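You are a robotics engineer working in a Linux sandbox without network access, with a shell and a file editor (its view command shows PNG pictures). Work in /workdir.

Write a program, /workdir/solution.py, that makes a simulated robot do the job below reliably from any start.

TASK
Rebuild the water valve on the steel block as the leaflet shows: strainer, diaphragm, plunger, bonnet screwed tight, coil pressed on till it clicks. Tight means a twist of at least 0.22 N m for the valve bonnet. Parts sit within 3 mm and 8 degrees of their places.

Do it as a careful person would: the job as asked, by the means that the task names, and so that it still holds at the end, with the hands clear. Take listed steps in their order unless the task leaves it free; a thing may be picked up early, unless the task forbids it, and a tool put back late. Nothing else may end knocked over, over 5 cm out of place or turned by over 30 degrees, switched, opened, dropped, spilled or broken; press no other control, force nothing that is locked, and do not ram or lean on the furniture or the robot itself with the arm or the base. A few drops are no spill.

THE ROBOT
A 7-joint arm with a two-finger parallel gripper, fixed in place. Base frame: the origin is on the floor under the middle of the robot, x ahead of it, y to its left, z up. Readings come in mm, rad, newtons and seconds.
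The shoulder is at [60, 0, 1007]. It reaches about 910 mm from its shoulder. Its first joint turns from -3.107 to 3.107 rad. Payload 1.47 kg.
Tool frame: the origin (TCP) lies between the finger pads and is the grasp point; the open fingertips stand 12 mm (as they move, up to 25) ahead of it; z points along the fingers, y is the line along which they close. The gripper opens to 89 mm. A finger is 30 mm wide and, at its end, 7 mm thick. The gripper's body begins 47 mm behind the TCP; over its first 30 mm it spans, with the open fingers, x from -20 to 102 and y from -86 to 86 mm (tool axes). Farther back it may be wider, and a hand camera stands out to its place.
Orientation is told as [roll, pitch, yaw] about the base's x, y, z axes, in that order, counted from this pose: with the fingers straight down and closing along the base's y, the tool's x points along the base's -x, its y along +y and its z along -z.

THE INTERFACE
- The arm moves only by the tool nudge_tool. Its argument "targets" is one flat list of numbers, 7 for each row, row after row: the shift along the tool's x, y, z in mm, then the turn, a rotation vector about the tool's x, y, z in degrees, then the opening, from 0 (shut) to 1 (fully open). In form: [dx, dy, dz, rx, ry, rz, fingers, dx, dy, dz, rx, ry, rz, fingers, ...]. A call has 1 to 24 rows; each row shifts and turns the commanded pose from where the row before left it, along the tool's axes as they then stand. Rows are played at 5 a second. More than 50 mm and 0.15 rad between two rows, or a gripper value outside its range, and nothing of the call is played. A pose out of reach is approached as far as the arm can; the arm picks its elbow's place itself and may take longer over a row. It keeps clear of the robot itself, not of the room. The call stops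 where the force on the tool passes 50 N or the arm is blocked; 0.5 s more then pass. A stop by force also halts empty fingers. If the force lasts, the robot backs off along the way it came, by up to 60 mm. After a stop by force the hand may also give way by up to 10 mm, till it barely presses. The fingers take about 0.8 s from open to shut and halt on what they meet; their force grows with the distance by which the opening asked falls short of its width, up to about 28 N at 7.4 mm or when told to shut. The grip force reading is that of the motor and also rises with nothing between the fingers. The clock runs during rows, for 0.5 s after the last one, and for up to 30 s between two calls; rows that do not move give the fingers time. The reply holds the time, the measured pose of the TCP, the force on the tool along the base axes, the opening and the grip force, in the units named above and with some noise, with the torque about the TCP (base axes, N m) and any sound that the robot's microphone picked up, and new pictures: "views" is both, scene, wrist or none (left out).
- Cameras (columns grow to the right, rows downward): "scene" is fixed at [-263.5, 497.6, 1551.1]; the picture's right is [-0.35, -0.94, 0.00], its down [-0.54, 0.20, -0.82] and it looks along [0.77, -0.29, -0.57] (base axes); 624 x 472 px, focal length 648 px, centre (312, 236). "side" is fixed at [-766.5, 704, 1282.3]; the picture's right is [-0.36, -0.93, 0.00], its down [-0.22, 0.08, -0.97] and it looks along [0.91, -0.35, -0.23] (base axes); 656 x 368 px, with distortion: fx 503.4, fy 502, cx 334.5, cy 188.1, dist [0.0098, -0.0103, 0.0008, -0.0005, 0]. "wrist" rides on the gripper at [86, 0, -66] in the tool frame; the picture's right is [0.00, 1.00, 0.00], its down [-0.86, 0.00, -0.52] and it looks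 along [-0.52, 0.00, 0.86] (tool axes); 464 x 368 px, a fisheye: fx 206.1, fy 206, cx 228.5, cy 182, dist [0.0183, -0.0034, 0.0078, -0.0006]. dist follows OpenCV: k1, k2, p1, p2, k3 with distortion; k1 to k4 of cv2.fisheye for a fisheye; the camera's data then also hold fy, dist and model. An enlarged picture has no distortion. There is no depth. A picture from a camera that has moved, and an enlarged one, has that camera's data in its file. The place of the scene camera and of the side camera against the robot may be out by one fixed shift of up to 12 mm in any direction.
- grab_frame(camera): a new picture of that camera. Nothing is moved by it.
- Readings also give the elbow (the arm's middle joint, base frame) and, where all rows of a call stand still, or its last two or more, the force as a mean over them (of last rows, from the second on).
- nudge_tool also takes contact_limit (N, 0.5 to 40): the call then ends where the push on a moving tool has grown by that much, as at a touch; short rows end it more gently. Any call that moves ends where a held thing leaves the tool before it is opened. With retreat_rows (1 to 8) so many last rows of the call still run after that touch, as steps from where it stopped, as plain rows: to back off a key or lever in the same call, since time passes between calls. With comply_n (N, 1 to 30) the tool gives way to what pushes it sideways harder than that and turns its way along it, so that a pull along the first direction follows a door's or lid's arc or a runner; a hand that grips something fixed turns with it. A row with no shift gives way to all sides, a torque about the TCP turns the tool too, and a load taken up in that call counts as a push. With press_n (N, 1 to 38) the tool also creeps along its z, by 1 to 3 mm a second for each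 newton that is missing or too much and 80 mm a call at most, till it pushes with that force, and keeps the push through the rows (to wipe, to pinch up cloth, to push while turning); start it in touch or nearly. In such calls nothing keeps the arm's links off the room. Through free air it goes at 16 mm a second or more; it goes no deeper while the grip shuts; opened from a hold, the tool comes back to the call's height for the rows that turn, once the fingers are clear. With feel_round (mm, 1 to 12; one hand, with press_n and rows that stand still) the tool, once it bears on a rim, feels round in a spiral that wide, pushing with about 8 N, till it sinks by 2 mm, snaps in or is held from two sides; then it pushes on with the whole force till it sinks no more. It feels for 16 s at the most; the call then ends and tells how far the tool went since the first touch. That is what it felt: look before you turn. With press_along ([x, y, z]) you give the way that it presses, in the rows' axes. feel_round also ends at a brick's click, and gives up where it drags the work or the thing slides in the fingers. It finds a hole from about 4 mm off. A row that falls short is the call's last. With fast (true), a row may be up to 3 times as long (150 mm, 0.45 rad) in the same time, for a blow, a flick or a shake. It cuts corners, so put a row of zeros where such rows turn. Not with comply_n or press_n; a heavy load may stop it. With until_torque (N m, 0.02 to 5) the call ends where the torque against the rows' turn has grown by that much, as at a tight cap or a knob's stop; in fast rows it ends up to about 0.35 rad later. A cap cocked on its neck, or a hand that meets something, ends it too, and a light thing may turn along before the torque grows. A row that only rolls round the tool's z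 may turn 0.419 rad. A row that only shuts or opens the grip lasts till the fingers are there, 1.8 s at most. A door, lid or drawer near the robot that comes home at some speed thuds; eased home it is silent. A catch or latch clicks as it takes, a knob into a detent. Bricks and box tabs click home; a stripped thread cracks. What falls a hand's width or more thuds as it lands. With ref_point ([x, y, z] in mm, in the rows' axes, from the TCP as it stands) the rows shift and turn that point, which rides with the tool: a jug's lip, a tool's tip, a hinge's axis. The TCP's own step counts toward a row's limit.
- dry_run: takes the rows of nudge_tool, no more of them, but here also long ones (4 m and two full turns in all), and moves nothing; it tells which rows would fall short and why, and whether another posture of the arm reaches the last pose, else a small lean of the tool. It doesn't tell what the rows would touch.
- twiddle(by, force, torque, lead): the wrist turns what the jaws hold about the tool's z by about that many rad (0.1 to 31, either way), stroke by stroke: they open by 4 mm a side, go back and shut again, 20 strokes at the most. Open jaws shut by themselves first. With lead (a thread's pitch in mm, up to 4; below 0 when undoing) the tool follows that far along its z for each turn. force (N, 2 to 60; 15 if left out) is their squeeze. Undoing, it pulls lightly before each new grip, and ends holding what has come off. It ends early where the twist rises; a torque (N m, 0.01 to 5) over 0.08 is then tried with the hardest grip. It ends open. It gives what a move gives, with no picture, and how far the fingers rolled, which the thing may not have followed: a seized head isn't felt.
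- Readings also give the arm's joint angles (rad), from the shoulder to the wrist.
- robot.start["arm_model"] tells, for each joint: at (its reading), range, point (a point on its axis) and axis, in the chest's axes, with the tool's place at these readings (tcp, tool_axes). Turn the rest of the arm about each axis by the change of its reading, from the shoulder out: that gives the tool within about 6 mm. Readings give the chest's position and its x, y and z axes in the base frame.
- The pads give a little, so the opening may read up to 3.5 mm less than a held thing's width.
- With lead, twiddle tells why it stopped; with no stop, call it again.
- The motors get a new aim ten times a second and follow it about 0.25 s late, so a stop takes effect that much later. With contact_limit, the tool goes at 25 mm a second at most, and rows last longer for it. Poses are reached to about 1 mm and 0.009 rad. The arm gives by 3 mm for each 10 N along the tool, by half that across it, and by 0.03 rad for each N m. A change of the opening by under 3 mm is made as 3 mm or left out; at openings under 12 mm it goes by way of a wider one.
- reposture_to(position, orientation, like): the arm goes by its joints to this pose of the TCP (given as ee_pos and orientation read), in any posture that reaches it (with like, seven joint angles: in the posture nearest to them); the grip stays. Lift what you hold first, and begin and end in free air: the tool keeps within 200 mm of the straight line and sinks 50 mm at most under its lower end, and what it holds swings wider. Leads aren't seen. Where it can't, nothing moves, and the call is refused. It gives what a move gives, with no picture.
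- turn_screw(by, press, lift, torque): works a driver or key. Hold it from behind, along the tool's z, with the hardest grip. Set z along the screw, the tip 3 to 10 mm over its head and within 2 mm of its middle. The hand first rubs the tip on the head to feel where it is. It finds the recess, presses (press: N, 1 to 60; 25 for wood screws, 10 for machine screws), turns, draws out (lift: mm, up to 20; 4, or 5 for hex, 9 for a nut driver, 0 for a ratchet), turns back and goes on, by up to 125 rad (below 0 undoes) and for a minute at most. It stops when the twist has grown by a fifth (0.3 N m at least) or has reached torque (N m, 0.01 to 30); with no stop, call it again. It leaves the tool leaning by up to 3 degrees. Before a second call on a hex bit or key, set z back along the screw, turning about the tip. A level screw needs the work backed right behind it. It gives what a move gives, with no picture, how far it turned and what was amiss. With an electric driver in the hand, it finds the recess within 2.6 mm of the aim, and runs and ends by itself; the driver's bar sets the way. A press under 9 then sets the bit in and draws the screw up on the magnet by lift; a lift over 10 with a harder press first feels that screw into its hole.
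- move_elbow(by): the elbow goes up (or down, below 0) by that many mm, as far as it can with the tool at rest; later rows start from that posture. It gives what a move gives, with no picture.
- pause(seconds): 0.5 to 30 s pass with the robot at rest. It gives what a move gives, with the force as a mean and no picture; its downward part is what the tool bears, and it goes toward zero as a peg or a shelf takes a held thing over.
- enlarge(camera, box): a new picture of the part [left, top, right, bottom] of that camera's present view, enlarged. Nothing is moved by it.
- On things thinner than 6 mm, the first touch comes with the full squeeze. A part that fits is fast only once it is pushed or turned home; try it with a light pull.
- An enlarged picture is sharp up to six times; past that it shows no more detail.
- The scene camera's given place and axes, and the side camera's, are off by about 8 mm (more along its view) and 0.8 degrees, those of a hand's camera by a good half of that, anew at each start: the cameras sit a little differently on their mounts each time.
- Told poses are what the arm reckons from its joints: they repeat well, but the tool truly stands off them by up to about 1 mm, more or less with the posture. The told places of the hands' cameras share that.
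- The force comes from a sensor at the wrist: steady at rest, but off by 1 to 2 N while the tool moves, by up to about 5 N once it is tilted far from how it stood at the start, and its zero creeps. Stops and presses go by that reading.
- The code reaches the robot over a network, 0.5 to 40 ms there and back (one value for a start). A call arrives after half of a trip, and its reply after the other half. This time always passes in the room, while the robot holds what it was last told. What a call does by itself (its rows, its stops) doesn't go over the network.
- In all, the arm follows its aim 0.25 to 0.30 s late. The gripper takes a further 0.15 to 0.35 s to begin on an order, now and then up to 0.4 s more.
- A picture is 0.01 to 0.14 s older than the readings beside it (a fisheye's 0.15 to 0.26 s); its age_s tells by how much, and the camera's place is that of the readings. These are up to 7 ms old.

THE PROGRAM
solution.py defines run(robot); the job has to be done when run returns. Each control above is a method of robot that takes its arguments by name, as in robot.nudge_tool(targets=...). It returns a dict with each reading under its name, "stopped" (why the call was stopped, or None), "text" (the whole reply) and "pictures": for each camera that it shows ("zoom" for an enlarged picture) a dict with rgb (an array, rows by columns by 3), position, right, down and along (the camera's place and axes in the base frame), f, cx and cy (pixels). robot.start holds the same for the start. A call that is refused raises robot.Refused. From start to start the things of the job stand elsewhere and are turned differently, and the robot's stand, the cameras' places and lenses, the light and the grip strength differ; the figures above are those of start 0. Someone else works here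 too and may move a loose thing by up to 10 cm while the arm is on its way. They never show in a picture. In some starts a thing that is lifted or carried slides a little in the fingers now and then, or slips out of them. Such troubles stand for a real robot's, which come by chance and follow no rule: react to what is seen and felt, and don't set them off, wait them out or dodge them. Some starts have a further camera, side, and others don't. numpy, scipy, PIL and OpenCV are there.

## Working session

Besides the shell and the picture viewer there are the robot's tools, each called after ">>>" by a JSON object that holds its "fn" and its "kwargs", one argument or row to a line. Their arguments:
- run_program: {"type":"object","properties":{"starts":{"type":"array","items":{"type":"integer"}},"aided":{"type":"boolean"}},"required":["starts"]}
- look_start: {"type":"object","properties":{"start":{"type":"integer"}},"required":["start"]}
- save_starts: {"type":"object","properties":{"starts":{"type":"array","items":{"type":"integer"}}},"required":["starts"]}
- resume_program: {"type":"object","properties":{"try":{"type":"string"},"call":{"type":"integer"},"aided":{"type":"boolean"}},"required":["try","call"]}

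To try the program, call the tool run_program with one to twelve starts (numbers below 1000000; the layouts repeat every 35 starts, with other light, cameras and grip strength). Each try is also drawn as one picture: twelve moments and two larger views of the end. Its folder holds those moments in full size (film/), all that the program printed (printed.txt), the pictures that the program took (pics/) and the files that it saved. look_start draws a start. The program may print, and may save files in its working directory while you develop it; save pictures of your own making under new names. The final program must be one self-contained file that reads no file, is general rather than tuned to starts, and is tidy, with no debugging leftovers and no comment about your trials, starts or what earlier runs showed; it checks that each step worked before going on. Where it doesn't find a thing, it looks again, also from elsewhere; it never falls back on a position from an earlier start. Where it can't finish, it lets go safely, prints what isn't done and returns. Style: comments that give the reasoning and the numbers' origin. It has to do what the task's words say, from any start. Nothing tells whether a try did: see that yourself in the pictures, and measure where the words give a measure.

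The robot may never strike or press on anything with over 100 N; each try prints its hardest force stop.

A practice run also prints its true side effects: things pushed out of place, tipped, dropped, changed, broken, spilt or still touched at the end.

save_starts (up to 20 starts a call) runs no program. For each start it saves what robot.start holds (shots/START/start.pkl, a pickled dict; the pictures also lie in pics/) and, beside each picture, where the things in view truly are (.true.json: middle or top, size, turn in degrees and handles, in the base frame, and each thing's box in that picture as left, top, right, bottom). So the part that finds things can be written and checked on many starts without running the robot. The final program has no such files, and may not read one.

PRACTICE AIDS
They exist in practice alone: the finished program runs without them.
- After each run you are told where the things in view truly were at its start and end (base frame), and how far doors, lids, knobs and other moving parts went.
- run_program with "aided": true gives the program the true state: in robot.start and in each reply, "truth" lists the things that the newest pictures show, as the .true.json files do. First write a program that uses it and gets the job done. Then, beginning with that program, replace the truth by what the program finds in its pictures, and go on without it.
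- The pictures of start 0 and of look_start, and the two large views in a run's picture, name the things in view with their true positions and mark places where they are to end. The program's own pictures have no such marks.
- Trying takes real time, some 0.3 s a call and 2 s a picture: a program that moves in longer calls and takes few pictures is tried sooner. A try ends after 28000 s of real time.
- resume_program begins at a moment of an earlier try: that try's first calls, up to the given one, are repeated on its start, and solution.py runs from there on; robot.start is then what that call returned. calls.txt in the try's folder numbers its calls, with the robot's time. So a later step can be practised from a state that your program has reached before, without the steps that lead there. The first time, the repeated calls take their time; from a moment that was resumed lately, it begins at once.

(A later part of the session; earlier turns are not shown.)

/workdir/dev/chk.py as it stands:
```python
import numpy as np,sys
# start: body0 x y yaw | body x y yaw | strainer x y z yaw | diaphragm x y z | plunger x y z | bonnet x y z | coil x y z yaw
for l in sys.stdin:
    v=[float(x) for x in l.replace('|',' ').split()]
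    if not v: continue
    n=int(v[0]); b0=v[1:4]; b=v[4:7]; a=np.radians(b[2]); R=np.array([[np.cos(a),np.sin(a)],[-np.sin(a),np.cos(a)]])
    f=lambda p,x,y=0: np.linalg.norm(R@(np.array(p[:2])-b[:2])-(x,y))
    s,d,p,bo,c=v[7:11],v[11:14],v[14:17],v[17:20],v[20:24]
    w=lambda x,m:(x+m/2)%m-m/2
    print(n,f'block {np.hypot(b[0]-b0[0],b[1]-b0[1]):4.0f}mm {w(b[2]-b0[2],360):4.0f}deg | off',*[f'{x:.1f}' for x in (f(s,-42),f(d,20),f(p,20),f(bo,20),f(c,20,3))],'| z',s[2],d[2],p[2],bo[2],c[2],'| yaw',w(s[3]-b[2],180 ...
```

>>> {"fn": "run_program", "kwargs": {
  "starts": [368,369,372,374,376,377,379,380,383,384,386,387]
}}

```text
start 368: the program ran to its end; ended at 570 s after 461 calls; force stops 0; side effects: none; picture: runs/074_start368/film.png
truly, at the start (base frame, mm): water valve body middle [625.0, 314.0, 778.0], turned -110.0 degrees; inlet strainer middle [459.0, 343.0, 771.0], turned -175.0 degrees; valve diaphragm middle [397.0, 338.0, 768.0], turned -175.0 degrees; valve plunger middle [291.0, 279.0, 764.0], turned 29.0 degrees; valve bonnet middle [447.0, 280.0, 786.0], turned -175.0 degrees; solenoid coil middle [362.0, 272.0, 772.0], turned -175.0 degrees; water valve leaflet middle [568.0, 61.0, 883.0], turned -179.0 degrees; valve parts board middle [400.0, 304.0, 757.0], turned -175.0 degrees; carrot top middle [397.0, -168.0, 762.0], turned -150.0 degrees; lemon peel middle [435.0, -190.0, 763.0], turned 90.0 degrees
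truly, at the end (base frame, mm): water valve body middle [623.0, 317.0, 778.0], turned -115.0 degrees; inlet strainer middle [640.0, 355.0, 805.0], turned -115.0 degrees; valve diaphragm middle [615.0, 299.0, 804.0], turned 169.0 degrees; valve plunger middle [615.0, 300.0, 821.0], turned 32.0 degrees; valve bonnet middle [614.0, 299.0, 821.0], turned 92.0 degrees; solenoid coil middle [617.0, 298.0, 830.0], turned -115.0 degrees; valve parts board middle [400.0, 304.0, 757.0], turned -175.0 degrees; water valve leaflet middle [568.0, 61.0, 883.0], turned -179.0 degrees
truly, parts that move: pizza box left lid wing turns from 90 (shut) to 0 (open) degrees: 0 at the start, 0 to 0 on the way, 0 at the end; pizza box lid flap turns from 90 (shut) to 0 (open) degrees: 0 at the start, 0 to 0 on the way, 0 at the end; pizza box lid turns from 90 (shut) to 0 (open) degrees: 0 at the start, 0 to 0 on the way, 0 at the end
The valve is rebuilt.

start 369: the program ran to its end; ended at 589 s after 475 calls; force stops 0; side effects: none; picture: runs/074_start369/film.png
truly, at the start (base frame, mm): water valve body middle [680.0, 122.0, 778.0], turned 155.0 degrees; inlet strainer middle [505.0, 192.0, 771.0], turned -177.0 degrees; valve diaphragm middle [444.0, 188.0, 768.0], turned -177.0 degrees; valve plunger middle [400.0, 194.0, 772.0], turned 117.0 degrees; valve bonnet middle [492.0, 129.0, 786.0], turned -177.0 degrees; solenoid coil middle [407.0, 123.0, 772.0], turned -177.0 degrees; valve parts board middle [445.0, 154.0, 757.0], turned -177.0 degrees
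truly, at the end (base frame, mm): water valve body middle [676.0, 123.0, 778.0], turned 150.0 degrees; inlet strainer middle [713.0, 102.0, 805.0], turned 150.0 degrees; valve diaphragm middle [659.0, 133.0, 803.0], turned 175.0 degrees; valve plunger middle [659.0, 134.0, 820.0], turned 106.0 degrees; valve bonnet middle [659.0, 133.0, 821.0], turned 8.0 degrees; solenoid coil middle [657.0, 130.0, 830.0], turned 150.0 degrees; valve parts board middle [445.0, 154.0, 757.0], turned -177.0 degrees; water valve leaflet middle [657.0, -123.0, 883.0], turned 173.0 degrees
truly, parts that move: spray bottle trigger turns from 0 (shut) to 20 (open) degrees: -0 at the start, -0 to -0 on the way, -0 at the end
fit the strainer: the strainer is not where it was
The valve is rebuilt.

start 372: the program ran to its end; ended at 526 s after 391 calls; force stops 0; side effects: none; picture: runs/074_start372/film.png
truly, at the start (base frame, mm): water valve body middle [658.0, 166.0, 778.0], turned 176.0 degrees; inlet strainer middle [502.0, 178.0, 771.0], turned 179.0 degrees; valve diaphragm middle [458.0, 184.0, 768.0], turned -126.0 degrees; valve plunger middle [380.0, 179.0, 772.0], turned 179.0 degrees; valve bonnet middle [485.0, 116.0, 786.0], turned 179.0 degrees; solenoid coil middle [400.0, 116.0, 772.0], turned 179.0 degrees; valve parts board middle [440.0, 144.0, 757.0], turned 179.0 degrees; water valve leaflet middle [657.0, -71.0, 883.0], turned -174.0 degrees
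truly, at the end (base frame, mm): water valve body middle [656.0, 167.0, 778.0], turned 172.0 degrees; inlet strainer middle [698.0, 161.0, 805.0], turned 172.0 degrees; valve diaphragm middle [637.0, 170.0, 804.0], turned -133.0 degrees; valve plunger middle [637.0, 171.0, 821.0], turned 171.0 degrees; valve bonnet middle [636.0, 170.0, 821.0], turned 88.0 degrees; solenoid coil middle [636.0, 167.0, 830.0], turned 171.0 degrees; valve parts board middle [440.0, 144.0, 757.0], turned 179.0 degrees; water valve leaflet middle [657.0, -71.0, 883.0], turned -174.0 degrees
truly, parts that move: pizza box left lid wing turns from 90 (shut) to 0 (open) degrees: 0 at the start, 0 to 0 on the way, 0 at the end; pizza box lid turns from 90 (shut) to 0 (open) degrees: 0 at the start, 0 to 0 on the way, 0 at the end; pizza box left back ear turns from 90 (shut) to 0 (open) degrees: 0 at the start, 0 to 0 on the way, 0 at the end
The valve is rebuilt.

start 374: the program ran to its end; ended at 563 s after 418 calls; force stops 0; side effects: none; picture: runs/074_start374/film.png
truly, at the start (base frame, mm): water valve body middle [664.0, 173.0, 778.0], turned -173.0 degrees; inlet strainer middle [500.0, 232.0, 771.0], turned -175.0 degrees; valve diaphragm middle [438.0, 227.0, 768.0], turned -175.0 degrees; valve plunger middle [415.0, 153.0, 772.0], turned -82.0 degrees; valve bonnet middle [488.0, 169.0, 786.0], turned -175.0 degrees; solenoid coil middle [368.0, 151.0, 772.0], turned -56.0 degrees; valve parts board middle [441.0, 193.0, 757.0], turned -175.0 degrees; water valve leaflet middle [720.0, -36.0, 883.0], turned 179.0 degrees; carrot top middle [447.0, -268.0, 762.0], turned -150.0 degrees
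truly, at the end (base frame, mm): water valve body middle [660.0, 175.0, 778.0], turned 175.0 degrees; inlet strainer middle [701.0, 170.0, 805.0], turned -5.0 degrees; valve diaphragm middle [640.0, 176.0, 804.0], turned 159.0 degrees; valve plunger middle [641.0, 176.0, 821.0], turned -86.0 degrees; valve bonnet middle [640.0, 176.0, 821.0], turned 75.0 degrees; solenoid coil middle [640.0, 173.0, 830.0], turned 174.0 degrees; valve parts board middle [441.0, 193.0, 757.0], turned -175.0 degrees; water valve leaflet middle [720.0, -36.0, 883.0], turned 179.0 degrees
truly, parts that move: pizza box left lid wing turns from 90 (shut) to 0 (open) degrees: 0 at the start, 0 to 0 on the way, 0 at the end; pizza box lid flap turns from 90 (shut) to 0 (open) degrees: 0 at the start, 0 to 0 on the way, 0 at the end; pizza box lid turns from 90 (shut) to 0 (open) degrees: 0 at the start, 0 to 0 on the way, 0 at the end
fit the strainer: the move was stopped (stopped in row 4: the held thing left the tool; the commanded pose is now the measured one)
fit the strainer: the strainer is not where it was
The valve is rebuilt.

start 376: the program ran to its end; ended at 726 s after 549 calls; force stops 0; side effects: none; picture: runs/074_start376/film.png
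truly, at the start (base frame, mm): water valve body middle [684.0, 205.0, 778.0], turned 91.0 degrees; inlet strainer middle [500.0, 323.0, 759.0], turned 176.0 degrees; valve diaphragm middle [493.0, 255.0, 768.0], turned 174.0 degrees; valve plunger middle [409.0, 290.0, 772.0], turned 39.0 degrees; valve bonnet middle [491.0, 193.0, 781.0], turned 31.0 degrees; solenoid coil middle [424.0, 218.0, 772.0], turned 173.0 degrees; water valve leaflet middle [626.0, -15.0, 883.0], turned -174.0 degrees; valve parts board middle [490.0, 221.0, 757.0], turned 174.0 degrees
truly, at the end (base frame, mm): water valve body middle [682.0, 205.0, 778.0], turned 85.0 degrees; inlet strainer middle [678.0, 162.0, 805.0], turned -95.0 degrees; valve diaphragm middle [683.0, 225.0, 803.0], turned 158.0 degrees; valve plunger middle [684.0, 225.0, 820.0], turned 21.0 degrees; valve bonnet middle [683.0, 225.0, 821.0], turned -71.0 degrees; solenoid coil middle [680.0, 225.0, 830.0], turned 83.0 degrees; water valve leaflet middle [626.0, -15.0, 883.0], turned -174.0 degrees; valve parts board middle [490.0, 221.0, 757.0], turned 174.0 degrees; dirty plate middle [715.0, 120.0, 516.0], turned 40.0 degrees
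truly, parts that move: spray bottle trigger turns from 0 (shut) to 20 (open) degrees: -0 at the start, -0 to -0 on the way, -0 at the end; pizza box left lid wing turns from 90 (shut) to 0 (open) degrees: 0 at the start, 0 to 0 on the way, 0 at the end; pizza box lid turns from 90 (shut) to 0 (open) degrees: 0 at the start, 0 to 0 on the way, 0 at the end; pizza box lid flap turns from 90 (shut) to 0 (open) degrees: 0 at the start, 0 to 0 on the way, 0 at the end
fit the coil: the coil does not sit right
The valve is rebuilt.

start 377: the simulator could not run this start; take another

start 379: the program ran to its end; ended at 526 s after 379 calls; force stops 0; side effects: none; picture: runs/074_start379/film.png
truly, at the start (base frame, mm): water valve body middle [708.0, 206.0, 778.0], turned 129.0 degrees; inlet strainer middle [554.0, 236.0, 771.0], turned 172.0 degrees; valve diaphragm middle [492.0, 245.0, 768.0], turned 172.0 degrees; valve plunger middle [395.0, 169.0, 772.0], turned 164.0 degrees; valve bonnet middle [528.0, 177.0, 786.0], turned 172.0 degrees; solenoid coil middle [464.0, 199.0, 772.0], turned 105.0 degrees; valve parts board middle [487.0, 212.0, 757.0], turned 172.0 degrees; water valve leaflet middle [676.0, -16.0, 883.0], turned -179.0 degrees
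truly, at the end (base frame, mm): water valve body middle [706.0, 206.0, 778.0], turned 125.0 degrees; inlet strainer middle [730.0, 172.0, 805.0], turned 125.0 degrees; valve diaphragm middle [694.0, 223.0, 804.0], turned 147.0 degrees; valve plunger middle [694.0, 223.0, 821.0], turned 168.0 degrees; valve bonnet middle [694.0, 223.0, 821.0], turned 34.0 degrees; solenoid coil middle [692.0, 221.0, 830.0], turned 125.0 degrees; water valve leaflet middle [676.0, -16.0, 883.0], turned -179.0 degrees; valve parts board middle [487.0, 212.0, 757.0], turned 172.0 degrees
truly, parts that move: pizza box left lid wing turns from 90 (shut) to 0 (open) degrees: 0 at the start, 0 to 0 on the way, 0 at the end; pizza box lid flap turns from 90 (shut) to 0 (open) degrees: 0 at the start, 0 to 0 on the way, 0 at the end
The valve is rebuilt.

start 380: the program ran to its end; ended at 612 s after 513 calls; force stops 0; side effects: none; picture: runs/074_start380/film.png
truly, at the start (base frame, mm): water valve body middle [713.0, 294.0, 778.0], turned -179.0 degrees; inlet strainer middle [563.0, 246.0, 771.0], turned -179.0 degrees; valve diaphragm middle [501.0, 245.0, 768.0], turned -179.0 degrees; valve plunger middle [533.0, 249.0, 772.0], turned -8.0 degrees; valve bonnet middle [547.0, 184.0, 786.0], turned -179.0 degrees; solenoid coil middle [462.0, 182.0, 772.0], turned -179.0 degrees; valve parts board middle [501.0, 211.0, 757.0], turned -179.0 degrees
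truly, at the end (base frame, mm): water valve body middle [705.0, 297.0, 778.0], turned 168.0 degrees; inlet strainer middle [747.0, 288.0, 805.0], turned -12.0 degrees; valve diaphragm middle [686.0, 301.0, 804.0], turned 172.0 degrees; valve plunger middle [686.0, 302.0, 820.0], turned -22.0 degrees; valve bonnet middle [686.0, 301.0, 821.0], turned 53.0 degrees; solenoid coil middle [685.0, 298.0, 830.0], turned 169.0 degrees; valve parts board middle [501.0, 211.0, 757.0], turned -179.0 degrees; water valve leaflet middle [691.0, 10.0, 883.0], turned 175.0 degrees
truly, parts that move: pizza box left lid wing turns from 90 (shut) to 0 (open) degrees: 0 at the start, 0 to 0 on the way, 0 at the end; pizza box lid flap turns from 90 (shut) to 0 (open) degrees: 0 at the start, 0 to 0 on the way, 0 at the end
The valve is rebuilt.

start 383: the program ran to its end; ended at 904 s after 623 calls; force stops 0; side effects: none; picture: runs/074_start383/film.png
truly, at the start (base frame, mm): water valve body middle [631.0, 205.0, 778.0], turned -150.0 degrees; inlet strainer middle [450.0, 309.0, 771.0], turned -167.0 degrees; valve diaphragm middle [390.0, 295.0, 768.0], turned -167.0 degrees; valve plunger middle [330.0, 186.0, 772.0], turned 15.0 degrees; valve bonnet middle [423.0, 236.0, 781.0], turned 169.0 degrees; solenoid coil middle [365.0, 225.0, 772.0], turned -167.0 degrees; valve parts board middle [398.0, 262.0, 757.0], turned -167.0 degrees
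truly, at the end (base frame, mm): water valve body middle [629.0, 205.0, 778.0], turned -152.0 degrees; inlet strainer middle [666.0, 224.0, 805.0], turned 28.0 degrees; valve diaphragm middle [611.0, 195.0, 804.0], turned -160.0 degrees; valve plunger middle [611.0, 196.0, 821.0], turned 19.0 degrees; valve bonnet middle [611.0, 195.0, 821.0], turned 128.0 degrees; solenoid coil middle [612.0, 193.0, 830.0], turned -152.0 degrees; water valve leaflet middle [560.0, -20.0, 883.0], turned 175.0 degrees; valve parts board middle [398.0, 262.0, 757.0], turned -167.0 degrees; carrot top middle [397.0, -218.0, 762.0], turned -150.0 degrees; lemon peel middle [435.0, -240.0, 763.0], turned 90.0 degrees
truly, parts that move: spray bottle trigger turns from 0 (shut) to 20 (open) degrees: -0 at the start, -0 to -0 on the way, -0 at the end
fit the bonnet: the bonnet is not as it was in the fingers
fit the bonnet: the move was stopped (stopped in row 5: the held thing left the tool; the commanded pose is now the measured one)
fit the coil: the move was stopped (stopped in row 7: the held thing left the tool; the commanded pose is now the measured one)
press the coil home: the move was stopped (stopped in row 2: the held thing left the tool; the commanded pose is now the measured one)
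The valve is rebuilt.

start 384: the program ran to its end; ended at 843 s after 592 calls; force stops 0; side effects: none; picture: runs/074_start384/film.png
truly, at the start (base frame, mm): water valve body middle [728.0, 217.0, 778.0], turned 62.0 degrees; inlet strainer middle [373.0, 91.0, 759.0], turned 137.0 degrees; valve diaphragm middle [497.0, 217.0, 768.0], turned -177.0 degrees; valve plunger middle [420.0, 195.0, 772.0], turned 88.0 degrees; valve bonnet middle [545.0, 157.0, 786.0], turned -177.0 degrees; solenoid coil middle [460.0, 152.0, 772.0], turned -177.0 degrees; valve parts board middle [499.0, 183.0, 757.0], turned -177.0 degrees
truly, at the end (base frame, mm): water valve body middle [726.0, 214.0, 778.0], turned 56.0 degrees; inlet strainer middle [703.0, 179.0, 805.0], turned -124.0 degrees; valve diaphragm middle [737.0, 231.0, 804.0], turned 121.0 degrees; valve plunger middle [738.0, 231.0, 821.0], turned 101.0 degrees; valve bonnet middle [737.0, 230.0, 821.0], turned 107.0 degrees; solenoid coil middle [735.0, 232.0, 830.0], turned 56.0 degrees; valve parts board middle [499.0, 183.0, 757.0], turned -177.0 degrees; water valve leaflet middle [671.0, -51.0, 883.0], turned -176.0 degrees
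fit the strainer: the strainer is not where it was
fit the strainer: the move was stopped (stopped in row 4: the held thing left the tool; the commanded pose is now the measured one)
fit the plunger: the move was stopped (stopped in row 10: the held thing left the tool; the commanded pose is now the measured one)
fit the bonnet: the move was stopped (stopped in row 5: the held thing left the tool; the commanded pose is now the measured one)
The valve is rebuilt.

start 386: the program ran to its end; ended at 607 s after 479 calls; force stops 0; side effects: none; picture: runs/074_start386/film.png
truly, at the start (base frame, mm): water valve body middle [729.0, 97.0, 778.0], turned -161.0 degrees; inlet strainer middle [554.0, 133.0, 771.0], turned 171.0 degrees; valve diaphragm middle [418.0, 172.0, 768.0], turned -26.0 degrees; valve plunger middle [404.0, 131.0, 772.0], turned -61.0 degrees; valve bonnet middle [528.0, 75.0, 786.0], turned 171.0 degrees; solenoid coil middle [443.0, 87.0, 772.0], turned 171.0 degrees; water valve leaflet middle [699.0, -126.0, 883.0], turned -176.0 degrees; carrot top middle [497.0, -318.0, 762.0], turned -150.0 degrees; scrap saucer middle [510.0, -340.0, 760.0], turned 0.0 degrees; lemon peel middle [535.0, -340.0, 763.0], turned 90.0 degrees; celery stub middle [498.0, -360.0, 762.0], turned -30.0 degrees; valve parts board middle [487.0, 110.0, 757.0], turned 171.0 degrees
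truly, at the end (base frame, mm): water valve body middle [724.0, 97.0, 778.0], turned -179.0 degrees; inlet strainer middle [766.0, 97.0, 805.0], turned -180.0 degrees; valve diaphragm middle [704.0, 96.0, 804.0], turned -46.0 degrees; valve plunger middle [705.0, 96.0, 820.0], turned -81.0 degrees; valve bonnet middle [704.0, 96.0, 821.0], turned 40.0 degrees; solenoid coil middle [704.0, 93.0, 830.0], turned -179.0 degrees; water valve leaflet middle [699.0, -126.0, 883.0], turned -176.0 degrees; valve parts board middle [487.0, 110.0, 757.0], turned 171.0 degrees; carrot top middle [497.0, -318.0, 762.0], turned -150.0 degrees; lemon peel middle [535.0, -340.0, 763.0], turned 90.0 degrees; dish sponge middle [769.0, -336.0, 766.0]; scrap saucer middle [510.0, -340.0, 760.0], turned 0.0 degrees; celery stub middle [498.0, -360.0, 762.0], turned -30.0 degrees
truly, parts that move: pizza box left lid wing turns from 90 (shut) to 0 (open) degrees: 0 at the start, 0 to 0 on the way, 0 at the end; pizza box lid flap turns from 90 (shut) to 0 (open) degrees: 0 at the start, 0 to 0 on the way, 0 at the end; pizza box lid turns from 90 (shut) to 0 (open) degrees: 0 at the start, 0 to 0 on the way, 0 at the end
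The valve is rebuilt.

start 387: the program ran to its end; ended at 792 s after 606 calls; force stops 0; side effects: none; picture: runs/074_start387/film.png
truly, at the start (base frame, mm): water valve body middle [614.0, 325.0, 778.0], turned 103.0 degrees; inlet strainer middle [540.0, -11.0, 763.0], turned -176.0 degrees; valve diaphragm middle [611.0, 79.0, 768.0], turned -92.0 degrees; valve plunger middle [610.0, 19.0, 772.0], turned -92.0 degrees; valve bonnet middle [674.0, 122.0, 786.0], turned -92.0 degrees; solenoid coil middle [646.0, 5.0, 772.0], turned 5.0 degrees; valve parts board middle [645.0, 78.0, 757.0], turned -92.0 degrees
truly, at the end (base frame, mm): water valve body middle [609.0, 325.0, 778.0], turned 87.0 degrees; inlet strainer middle [607.0, 282.0, 805.0], turned 88.0 degrees; valve diaphragm middle [610.0, 345.0, 803.0], turned -108.0 degrees; valve plunger middle [610.0, 346.0, 820.0], turned -106.0 degrees; valve bonnet middle [610.0, 345.0, 821.0], turned 78.0 degrees; solenoid coil middle [607.0, 345.0, 830.0], turned 87.0 degrees; water valve leaflet middle [875.0, 277.0, 883.0], turned -87.0 degrees; valve parts board middle [645.0, 78.0, 757.0], turned -92.0 degrees
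truly, parts that move: pizza box left lid wing turns from 90 (shut) to 0 (open) degrees: 0 at the start, 0 to 0 on the way, 0 at the end; pizza box lid flap turns from 90 (shut) to 0 (open) degrees: 0 at the start, 0 to 0 on the way, 0 at the end; pizza box lid turns from 90 (shut) to 0 (open) degrees: 0 at the start, 0 to 0 on the way, 0 at the end
fit the diaphragm: the move was stopped (stopped in row 4: the held thing left the tool; the commanded pose is now the measured one)
fit the coil: the move was stopped (stopped in row 10: the held thing left the tool; the commanded pose is now the measured one)
fit the coil: the move was stopped (stopped in row 8: the held thing left the tool; the commanded pose is now the measured one)
The valve is rebuilt.
```

```bash
cd /workdir/dev; python3 chk.py <<'E'
368 625 314 -110 | 623 317 -115 | 640 355 805 -115 | 615 299 804 | 615 300 821 | 614 299 821 | 617 298 830 -115
369 680 122 155 | 676 123 150 | 713 102 805 150 | 659 133 803 | 659 134 820 | 659 133 821 | 657 130 830 150
372 658 166 176 | 656 167 172 | 698 161 805 172 | 637 170 804 | 637 171 821 | 636 170 821 | 636 167 830 171
374 664 173 -173 | 660 175 175 | 701 170 805 -5 | 640 176 804 | 641 176 821 | 640 176 821 | 640 173 830 174
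376 684 205 91 | 682 205 85 | 678 162 805 -95 | 683 225 803 | 684 225 820 | 683 225 821 | 680 225 830 83
379 708 206 129 | 706 206 125 | 730 172 805 125 | 694 223 804 | 694 223 821 | 694 223 821 | 692 221 830 125
380 713 294 -179 | 705 297 168 | 747 288 805 -12 | 686 301 804 | 686 302 820 | 686 301 821 | 685 298 830 169
383 631 205 -150 | 629 205 -152 | 666 224 805 28 | 611 195 804 | 611 196 821 | 611 195 821 | 612 193 830 -152
384 728 217 62 | 726 214 56 | 703 179 805 -124 | 737 231 804 | 738 231 821 | 737 230 821 | 735 232 830 56
386 729 97 -161 | 724 97 -179 | 766 97 805 -180 | 704 96 804 | 705 96 820 | 704 96 821 | 704 93 830 -179
387 614 325 103 | 609 325 87 | 607 282 805 88 | 610 345 803 | 610 346 820 | 610 345 821 | 607 345 830 87
E
cat /workdir/src/8_job.py
```

```text
368 block    4mm   -5deg | off 0.8 0.5 1.2 0.6 0.5 | z 805.0 804.0 821.0 821.0 830.0 | yaw 0.0 0.0
369 block    4mm   -5deg | off 0.6 0.3 1.1 0.3 0.4 | z 805.0 803.0 820.0 821.0 830.0 | yaw 0.0 0.0
372 block    2mm   -4deg | off 0.4 0.8 1.5 0.3 0.3 | z 805.0 804.0 821.0 821.0 830.0 | yaw 0.0 -1.0
374 block    4mm  -12deg | off 1.6 0.7 1.2 0.7 0.8 | z 805.0 804.0 821.0 821.0 830.0 | yaw 0.0 -1.0
376 block    2mm   -6deg | off 1.2 0.7 0.3 0.7 0.8 | z 805.0 803.0 820.0 821.0 830.0 | yaw 0.0 -2.0
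379 block    2mm   -4deg | off 0.4 0.8 0.8 0.8 0.3 | z 805.0 804.0 821.0 821.0 830.0 | yaw 0.0 0.0
380 block    9mm  -13deg | off 1.0 0.6 1.0 0.6 0.3 | z 805.0 804.0 820.0 821.0 830.0 | yaw 0.0 1.0
383 block    2mm   -2deg | off 0.7 0.7 0.5 0.7 0.8 | z 805.0 804.0 821.0 821.0 830.0 | yaw 0.0 0.0
384 block    4mm   -6deg | off 0.5 0.5 0.9 0.6 0.4 | z 805.0 804.0 821.0 821.0 830.0 | yaw 0.0 0.0
386 block    5mm  -18deg | off 0.7 0.7 1.2 0.7 0.7 | z 805.0 804.0 820.0 821.0 830.0 | yaw -1.0 0.0
387 block    5mm  -16deg | off 1.1 0.1 1.0 0.1 0.1 | z 805.0 803.0 820.0 821.0 830.0 | yaw 1.0 0.0
# ---------------------------------------------------------------- the job

TIGHT_AT, PITCH = 43.7, 2.4  # the bonnet's base over the table when it is home, and its thread
TWIST = 0.26  # N m: the 0.22 asked and a margin for the sensor's noise; the pads slip at about twice this
RIBS = 20
CREEP = 0.033  # rad a row near home; four of these make a brisk row, of the 0.15 allowed
CLICKED_AT = 66.5  # the coil's base once its clip has taken
# How far a tab or terminal may be turned, of the task's 8 degrees. Later steps and measuring each add about 1.
TURN_AT_FIRST, TURN_AT_LAST = 4 * DEG, 7 * DEG
ATTEMPTS = 10


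class Job(Hands):
    block_yaw = None  # before the screwing, which can drag the block round: it lies loose on the table

    def insert(self, part):
        """Lowers the held part into its seat, by sight and then by feel, and lets go."""
        arm = self.arm
        rise = part.mouth + HOVER - part.seat[2, 3]

        def pose_at(height, spin):
            return self.body.pose @ part.seat @ shift(z=height) @ turn(z=spin) @ inv(self.in_hand)

        def off_seat():
            return inv(self.body.pose @ part.seat) @ arm.tool @ self.in_hand

        def line_up():
            for spin in self.placings(part, self.in_hand):
                if self.travel(pose_at(rise, spin)):
                    return spin
            raise Upset(f"there is no clear way to the valve with the {part.name}")

        self.see_in_hand()
        spin = line_up()
        # The seats forgive about 1 mm. A part that catches although it seems in line is tried a little
        # to each side: first along the tool's x, in which the camera is least sure.
        for offset in (0, 0), (0, 0), (1.3, 0), (-1.3, 0), (0, 1.1), (0, -1.1):
            for _ in range(3):
                self.see_in_hand()
                self.track_body()
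                off = off_seat()
                if norm(off[:2, 3]) < 3 and tilt_of(off) < 2 * DEG and off[2, 3] > rise - HOVER + 3:
                    break
                spin = line_up()
            if self.clearance([pose_at(0, spin)], arm.width)[0] < 0:
                raise Upset(f"the {part.name} has slid too far in the fingers")
            aside = shift(*arm.tool[:2, :2] @ offset)
            arm.feel(*[aside @ arm.corrected(pose_at(height, spin)) for height in (rise - HOVER + 2, -3)], force=4)
            if off_seat()[2, 3] < (part.rim - part.seat[2, 3]) / 2:
                return self.let_go()
            self.lift()
        raise Upset(f"the {part.name} does not go in")

    def install(self, part):
        """Fetches a part, puts it in and makes sure that it is there."""
        if part in self.fitted:
            return
        if not (self.near_valve(part) and self.seated(part, part.seat, TURN_AT_FIRST)):
            if part.pose is None or not self.near_valve(part):
                self.survey(part)
            self.fetch(part)
            self.arm.heard = ""
            self.insert(part)
            if not self.seated(part, part.seat, TURN_AT_FIRST):
                raise Upset(f"the {part.name} does not sit right")
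        self.fitted.append(part)
        self.lost_at = None

    def near_valve(self, part):
        place = self.lost_at if part.pose is None else part.middle()
        return place is not None and norm((place - (self.body.pose @ part.seat)[:3, 3])[:2]) < 25

    def over_chamber(self, height):
        """A point on the bonnet's axis with the base's axes, which stay put if the block is dragged round."""
        return shift(*carry(self.body.pose, np.array([CHAMBER_X, 0, height])))

    def arc(self, bonnet):
        """The longest run of grips round the bonnet, clockwise, that are in reach and clear all the way down."""
        best, opening = [], bonnet.grip[0] + 14
        outward = heading(bonnet.pose[:3, 3] - self.arm.joints.shoulder)
        for lean in LEANS:
            grips = []
            for roll in np.arange(-2.6, 2.61, 4 * CREEP):
                grip = top_grip(bonnet, outward - np.pi - roll, lean)
                ends = [self.over_chamber(height) @ grip for height in (TIGHT_AT, bonnet.seat[2, 3] + 14)]
                clear = self.clearance(ends, opening, bonnet).min() > 4
                grips = grips + [grip] if clear and all(self.reachable(pose) for pose in ends) else []
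                best = grips if len(grips) > len(best) else best
            if len(best) > 15:
                break
        if len(best) < 6:
            raise Upset("there is no room to turn the bonnet")
        return best

    def read_bonnet(self, bonnet):
        """The bonnet's height in the body's frame, and the turn of its ribs within their spacing."""
        self.track_body()
        view = self.arm.zoom(bonnet.middle(), bonnet.size + 6)
        axis = self.body.pose @ shift(CHAMBER_X)
        guesses = [axis @ shift(z=bonnet.pose[2, 3] - self.table + dz) for dz in (0, -1.5, 1.5)]
        tries = [fit([view], bonnet, guess, [.15, .15, 2, .004, .004, 0], 1.5) for guess in guesses]
        pose, share = max(tries, key=lambda entry: entry[1])
        if share < SEEN:
            if bonnet.pose[2, 3] > self.table + bonnet.seat[2, 3] - 1:  # the thread has not taken: put it on anew
                self.fitted.remove(bonnet)
            raise Upset("the bonnet does not sit square on the valve")
        bonnet.pose = pose
        angles = heading(carry(inv(axis), view.eye)) + np.linspace(-1, 1, 120) * 2 * np.pi / RIBS * 2
        wall = np.array([np.c_[23 * np.cos(angles), 23 * np.sin(angles), z + 0 * angles] for z in range(5, 16, 2)])
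        pixels = view.project(carry(bonnet.pose, wall)).astype(np.float32)
        shade = cv2.remap(view.rgb.mean(2).astype(np.float32), pixels, None, cv2.INTER_LINEAR).mean(0)
        ribs = np.angle(np.sum(np.gradient(shade) * np.hanning(len(shade)) * np.exp(1j * RIBS * angles))) / RIBS
        return bonnet.pose[2, 3] - self.table, ribs

    def turn_till_resisted(self, poses, zero):
        """Returns whether the twist rose on the way. A call counts the rise from its own start, so it starts slack."""
        for first in range(0, len(poses), 24):
            if self.arm.torque[2] - zero > 0.1 or self.arm.play(poses[first:first + 24], until_torque=0.2):
                return True
        return False

    def bears_twist(self, poses, zero):
        """Winds the wrist on pose by pose. Returns whether the twist stood above TWIST at three rests running.

        The block slides at little more than that, so it is watched while the twist is up.
        """
        arm, twists, first = self.arm, [], heading(self.body.pose[:3, 0])
        for count, pose in enumerate(poses):
            arm.play([pose])
            twists.append(arm.torque[2] - zero)
            if count % 3 == 2 and max(twists[-3:]) > TWIST / 2:
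                self.track_body()
                if abs(wrap(heading(self.body.pose[:3, 0]) - first)) > 3 * DEG:
                    break
        return any(min(twists[i - 3:i]) > TWIST for i in range(3, len(twists) + 1))

    def stroke(self, bonnet, grips, height):
        """Grips, turns, opens and winds back. Returns whether the bonnet bore the twist from the very start."""
        arm, width, zero = self.arm, bonnet.grip[0], self.arm.torque[2]

        def pose_at(angle, z):
            return arm.corrected(self.over_chamber(z) @ turn(z=-angle) @ grips[0])

        angles = CREEP * np.arange(4 * len(grips) - 3)
        heights = height - PITCH * angles / (2 * np.pi)
        # Till the thread has taken, it is pressed on lightly: 1 mm of the arm's give is 2 to 3 N.
        press = 1.0 if height > bonnet.seat[2, 3] - 1 else 0.0
        poses = [pose_at(angle, z - press) for angle, z in zip(angles, heights)]
        self.shut_on(bonnet, width)
        # It resists over its last 0.7 mm, and the height is good to 0.6 mm. Above both, the rows are brisk.
        rows = [pose for i, pose in enumerate(poses) if i % 4 == 0 or heights[i] < TIGHT_AT + 1.3]
        resisted = self.turn_till_resisted(rows[1:], zero)
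        met = arm.got_to(poses)
        # The twist that the pads pass on rises and falls every 30 degrees as they slide round the bonnet.
        # So the wrist winds on by 45, which takes in a peak wherever it began.
        bore_it = resisted and self.bears_twist(poses[met + 1:][:24], zero)
        done = arm.got_to(poses)
        arm.set_opening(width + 14)
        bonnet.pose = shift(z=heights[done] - height) @ bonnet.pose
        arm.move([pose_at(angle, heights[done]) for angle in [*angles[done:0:-4], 0]])
        return bore_it and angles[met] < 20 * DEG

    def screw_down(self, bonnet):
        """Turns the bonnet home stroke by stroke.

        Over its last quarter turn it sticks and slips, so one stop proves little. It counts as tight
        once it is down and has borne the twist in three grips running while its ribs stayed put.
        """
        self.install(bonnet)
        arm, grips = self.arm, self.arc(bonnet)
        arm.set_opening(bonnet.grip[0] + 14)
        grip = self.over_chamber(bonnet.pose[2, 3] - self.table) @ grips[0]
        if not self.travel(self.drawn_in(self.standing_off(bonnet, grip))):
            raise Upset("there is no clear way to the bonnet")
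        height, _ = self.read_bonnet(bonnet)
        if arm.feel(*[arm.corrected(self.over_chamber(height + z) @ grips[0]) for z in (14, 0)], force=5, step=3):
            raise Upset("the fingers met something beside the bonnet")
        arm.move([arm.aim])
        (height, ribs), stood = self.read_bonnet(bonnet), 0
        if self.block_yaw is None:
            self.block_yaw = heading(self.body.pose[:3, 0])
        for _ in range(40):
            bore_it = self.stroke(bonnet, grips, height)
            before, (height, ribs) = ribs, self.read_bonnet(bonnet)
            # The ribs are good to 2 degrees. Within one rib's spacing, they tell how far it went.
            stood = stood + 1 if bore_it and abs(wrap(ribs - before, 2 * np.pi / RIBS)) < 4 * DEG else 0
            # If the block keeps giving way first, further grips would turn only the block.
            dragged = abs(wrap(heading(self.body.pose[:3, 0]) - self.block_yaw))
            if height < TIGHT_AT + 1.5 and (stood >= 3 or bore_it and dragged > 15 * DEG):
                return arm.back_off(stand_off(bonnet, inv(grips[0])))
            if dragged > 22 * DEG:  # one more stroke could take it past the task's 30
                raise GiveUp("the block turns before the bonnet is tight")
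        raise Upset("the bonnet does not come tight")

    def clicked(self):
        """Whether the clip was heard since the last part was put on."""
        return "snap" in self.arm.heard or "click" in self.arm.heard

    def press_home(self, coil):
        """Presses on the coil's top, a fingertip each side of the bonnet's tube, till its clip takes.

        The grip alone would slide at 16 N, and the clip needs about 20.
        """
        self.install(coil)
        if self.clicked():
            return
        arm, opening = self.arm, 18.5
        arm.set_opening(opening)
        top = self.body.pose @ coil.seat @ shift(z=coil.height)
        # Leaning, the fingertips bear with their lower edge, so that edge goes over the middle.
        poses = [top @ turn(z=spin) @ pose_of((0, 0, 0), FINGERS_DOWN) @ turn(y=lean)
                 @ shift(PAD_HALF * np.sign(lean), 0, -fingertip(opening)) for lean in LEANS for spin in circle(12)]
        poses.sort(key=lambda pose: 10 * tilt_of(pose @ turn(y=np.pi)) + norm(rotvec(inv(arm.aim) @ pose)))
        pose = next((p for p in poses if self.reachable(p) and self.travel(shift(z=14) @ p)), None)
        if pose is None:
            raise Upset("there is no clear way to the top of the coil")
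        before = self.body.pose
        self.track_body()
        pose = arm.corrected(self.body.pose @ inv(before) @ pose)
        touched = arm.feel(shift(z=8) @ pose, shift(z=-6) @ pose, force=4)
        if not touched or arm.tool[2, 3] > pose[2, 3] + 2.5:
            raise Upset("the fingers did not land on the coil")
        landed = arm.aim
        for force in 26, 36:  # each push counts from a slack arm; arm and fingers give by under 1 mm a newton
            arm.feel(shift(z=-0.9 * force) @ landed, force=force, step=1)
            arm.move(between(arm.aim, shift(z=3) @ landed, 8))
            if self.clicked():
                return arm.move(between(arm.aim, shift(z=25) @ pose, 8))
        self.fitted.remove(coil)  # how it sits is looked at again before another push
        raise Upset("the coil has not clicked")

    def check_result(self):
        """A last look at the two parts that still show."""
        strainer, coil = self.parts[0], self.parts[-1]
        self.install(strainer)
        if not self.seated(strainer, strainer.seat, TURN_AT_LAST):
            self.fitted.remove(strainer)
            raise Upset("the strainer does not sit right")
        known = coil.pose
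        if not self.seated(coil, shift(CHAMBER_X, 0, CLICKED_AT), TURN_AT_LAST):
            coil.pose = known
            raise Upset("the coil does not sit right")

    def stand_clear(self):
        self.arm.set_opening(self.arm.width + 14)
        self.arm.back_off(50)
        self.arm.raise_elbow()

    def recover(self):
        """Ends with the hand empty and clear, and with the valve's place known."""
        if self.held:
            self.arm.play([self.arm.aim] * 6)  # fingers that have lost their hold need time to shut
            if not self.holding():
                self.let_go_by_feel()
        if self.held:
            self.lift()
        else:
            self.stand_clear()
        if self.valve_lost:
            self.refind_body()
        if self.held:
            with suppress(Upset):  # unseen, it still goes down by feel
                self.see_in_hand()
            self.put_down(self.upright_holds(), self.free_spots(self.taken_from))
        self.unwind()

    def rebuild(self):
        bonnet, coil = self.parts[3:]
        self.to_do = [("find the valve and the parts", self.get_bearings)]
        self.to_do += [(f"fit the {part.name}", partial(self.install, part)) for part in self.parts[:4]]
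        self.to_do += [("screw the bonnet tight", partial(self.screw_down, bonnet)),
                       ("fit the coil", partial(self.install, coil)),
                       ("press the coil home", partial(self.press_home, coil)),
                       ("check the result", self.check_result),
                       ("take the hand away", self.stand_clear)]
        while self.to_do:
            name, step = self.to_do[0]
            for attempt in range(ATTEMPTS):
                try:
                    if attempt:
                        self.recover()
                    step()
                    break
                except GiveUp:
                    raise
                except Exception as trouble:  # an upset, a refused call or a fit with no solution: look afresh
                    print(f"{name}: {trouble}")
            else:
                raise GiveUp(f"{ATTEMPTS} attempts to {name} failed")
            self.to_do.pop(0)

    def let_go_safely(self):
        """Sets down what is held, if need be on whatever lies below, and stands clear."""
        self.valve_lost = False
        with suppress(Exception):
            return self.recover()
        with suppress(Exception):
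            if self.held:
                self.let_go_by_feel()
            self.stand_clear()


def run(robot):
    job = Job(robot)
    try:
        job.rebuild()
        print("The valve is rebuilt.")
    except GiveUp as reason:
        job.let_go_safely()
        print(f"Stopped: {reason}. Not done: {', '.join(name for name, _ in job.to_do)}.")
```

View /workdir/runs/074_start383/film.png

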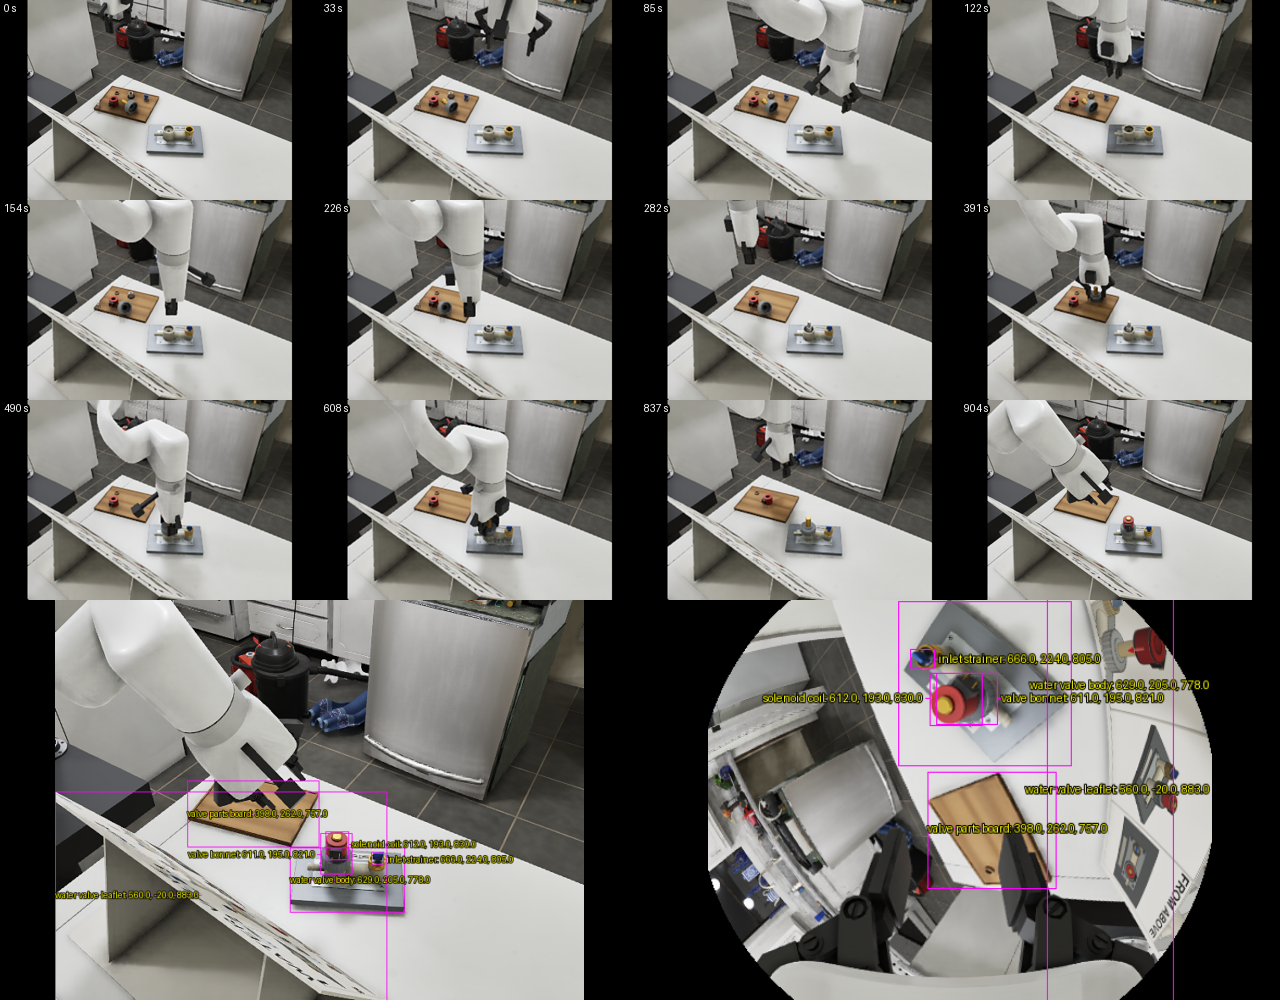

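```bash
cd /workdir/runs; ls 074_start383; head -c 1500 074_start383/calls.txt; echo; for d in 074_*; do echo $d $(grep -c -i -E "snap|click" $d/calls.txt) $(grep -c -i -E "thud|crack" $d/calls.txt); done
```

```text
calls.txt
film
film.png
pics
printed.txt
solution.py
1 0.8 s nudge_tool
2 2.4 s nudge_tool
3 4.8 s nudge_tool
4 4.9 s grab_frame
5 6.2 s nudge_tool
6 6.3 s grab_frame
7 11.7 s nudge_tool
8 12.4 s nudge_tool
9 12.5 s grab_frame
10 13.7 s nudge_tool
11 13.7 s grab_frame
12 26.5 s nudge_tool
13 26.6 s enlarge
14 30.1 s nudge_tool
15 30.1 s enlarge
16 32.8 s nudge_tool
17 32.9 s enlarge
18 36.4 s nudge_tool
19 36.5 s enlarge
20 40.8 s nudge_tool
21 41.7 s move_elbow
22 42.9 s nudge_tool
23 42.9 s grab_frame
24 44.1 s nudge_tool
25 44.1 s grab_frame
26 49.5 s nudge_tool
27 50.3 s nudge_tool
28 51.4 s move_elbow
29 52.5 s nudge_tool
30 52.6 s grab_frame
31 54.0 s nudge_tool
32 54.0 s grab_frame
33 66.1 s nudge_tool
34 66.1 s enlarge
35 68.7 s nudge_tool
36 68.7 s enlarge
37 71.9 s nudge_tool
38 72.0 s enlarge
39 75.3 s nudge_tool
40 75.4 s enlarge
41 78.8 s nudge_tool
42 78.8 s enlarge
43 82.0 s nudge_tool
44 82.1 s enlarge
45 85.0 s nudge_tool
46 85.1 s enlarge
47 89.2 s nudge_tool
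48 89.2 s enlarge
49 89.6 s enlarge
50 91.8 s enlarge
51 92.8 s enlarge
52 93.1 s enlarge
53 94.1 s enlarge
54 102.8 s enlarge
55 102.9 s enlarge
56 103.1 s enlarge
57 111.2 s enlarge
58 111.4 s enlarge
59 114.0 s enlarge
60 116.2 s nudge_tool
61 121.7 s nudge_tool
62 125.0 s nudge_tool
63 125.1 s enlarge
64 125.4 s enlarge
65 125.5 s enlarge
66 129.4 s nudge_tool
67 130.6 s nudge_tool
68 132.1 s nudge_tool
69 133.3 s nudge_tool
70 133.3 s enlarge
71 135.8 s nudge_tool
72 137.2 s nudge_tool
73 138.7 s nudge_tool
74 138.8 s enlarge
75 140.5 s nudge_tool
76
074_start368 0 0
074_start369 0 0
074_start372 0 0
074_start374 0 0
074_start376 0 0
074_start379 0 0
074_start380 0 0
074_start383 0 0
074_start384 0 0
074_start386 0 0
074_start387 0 0
```

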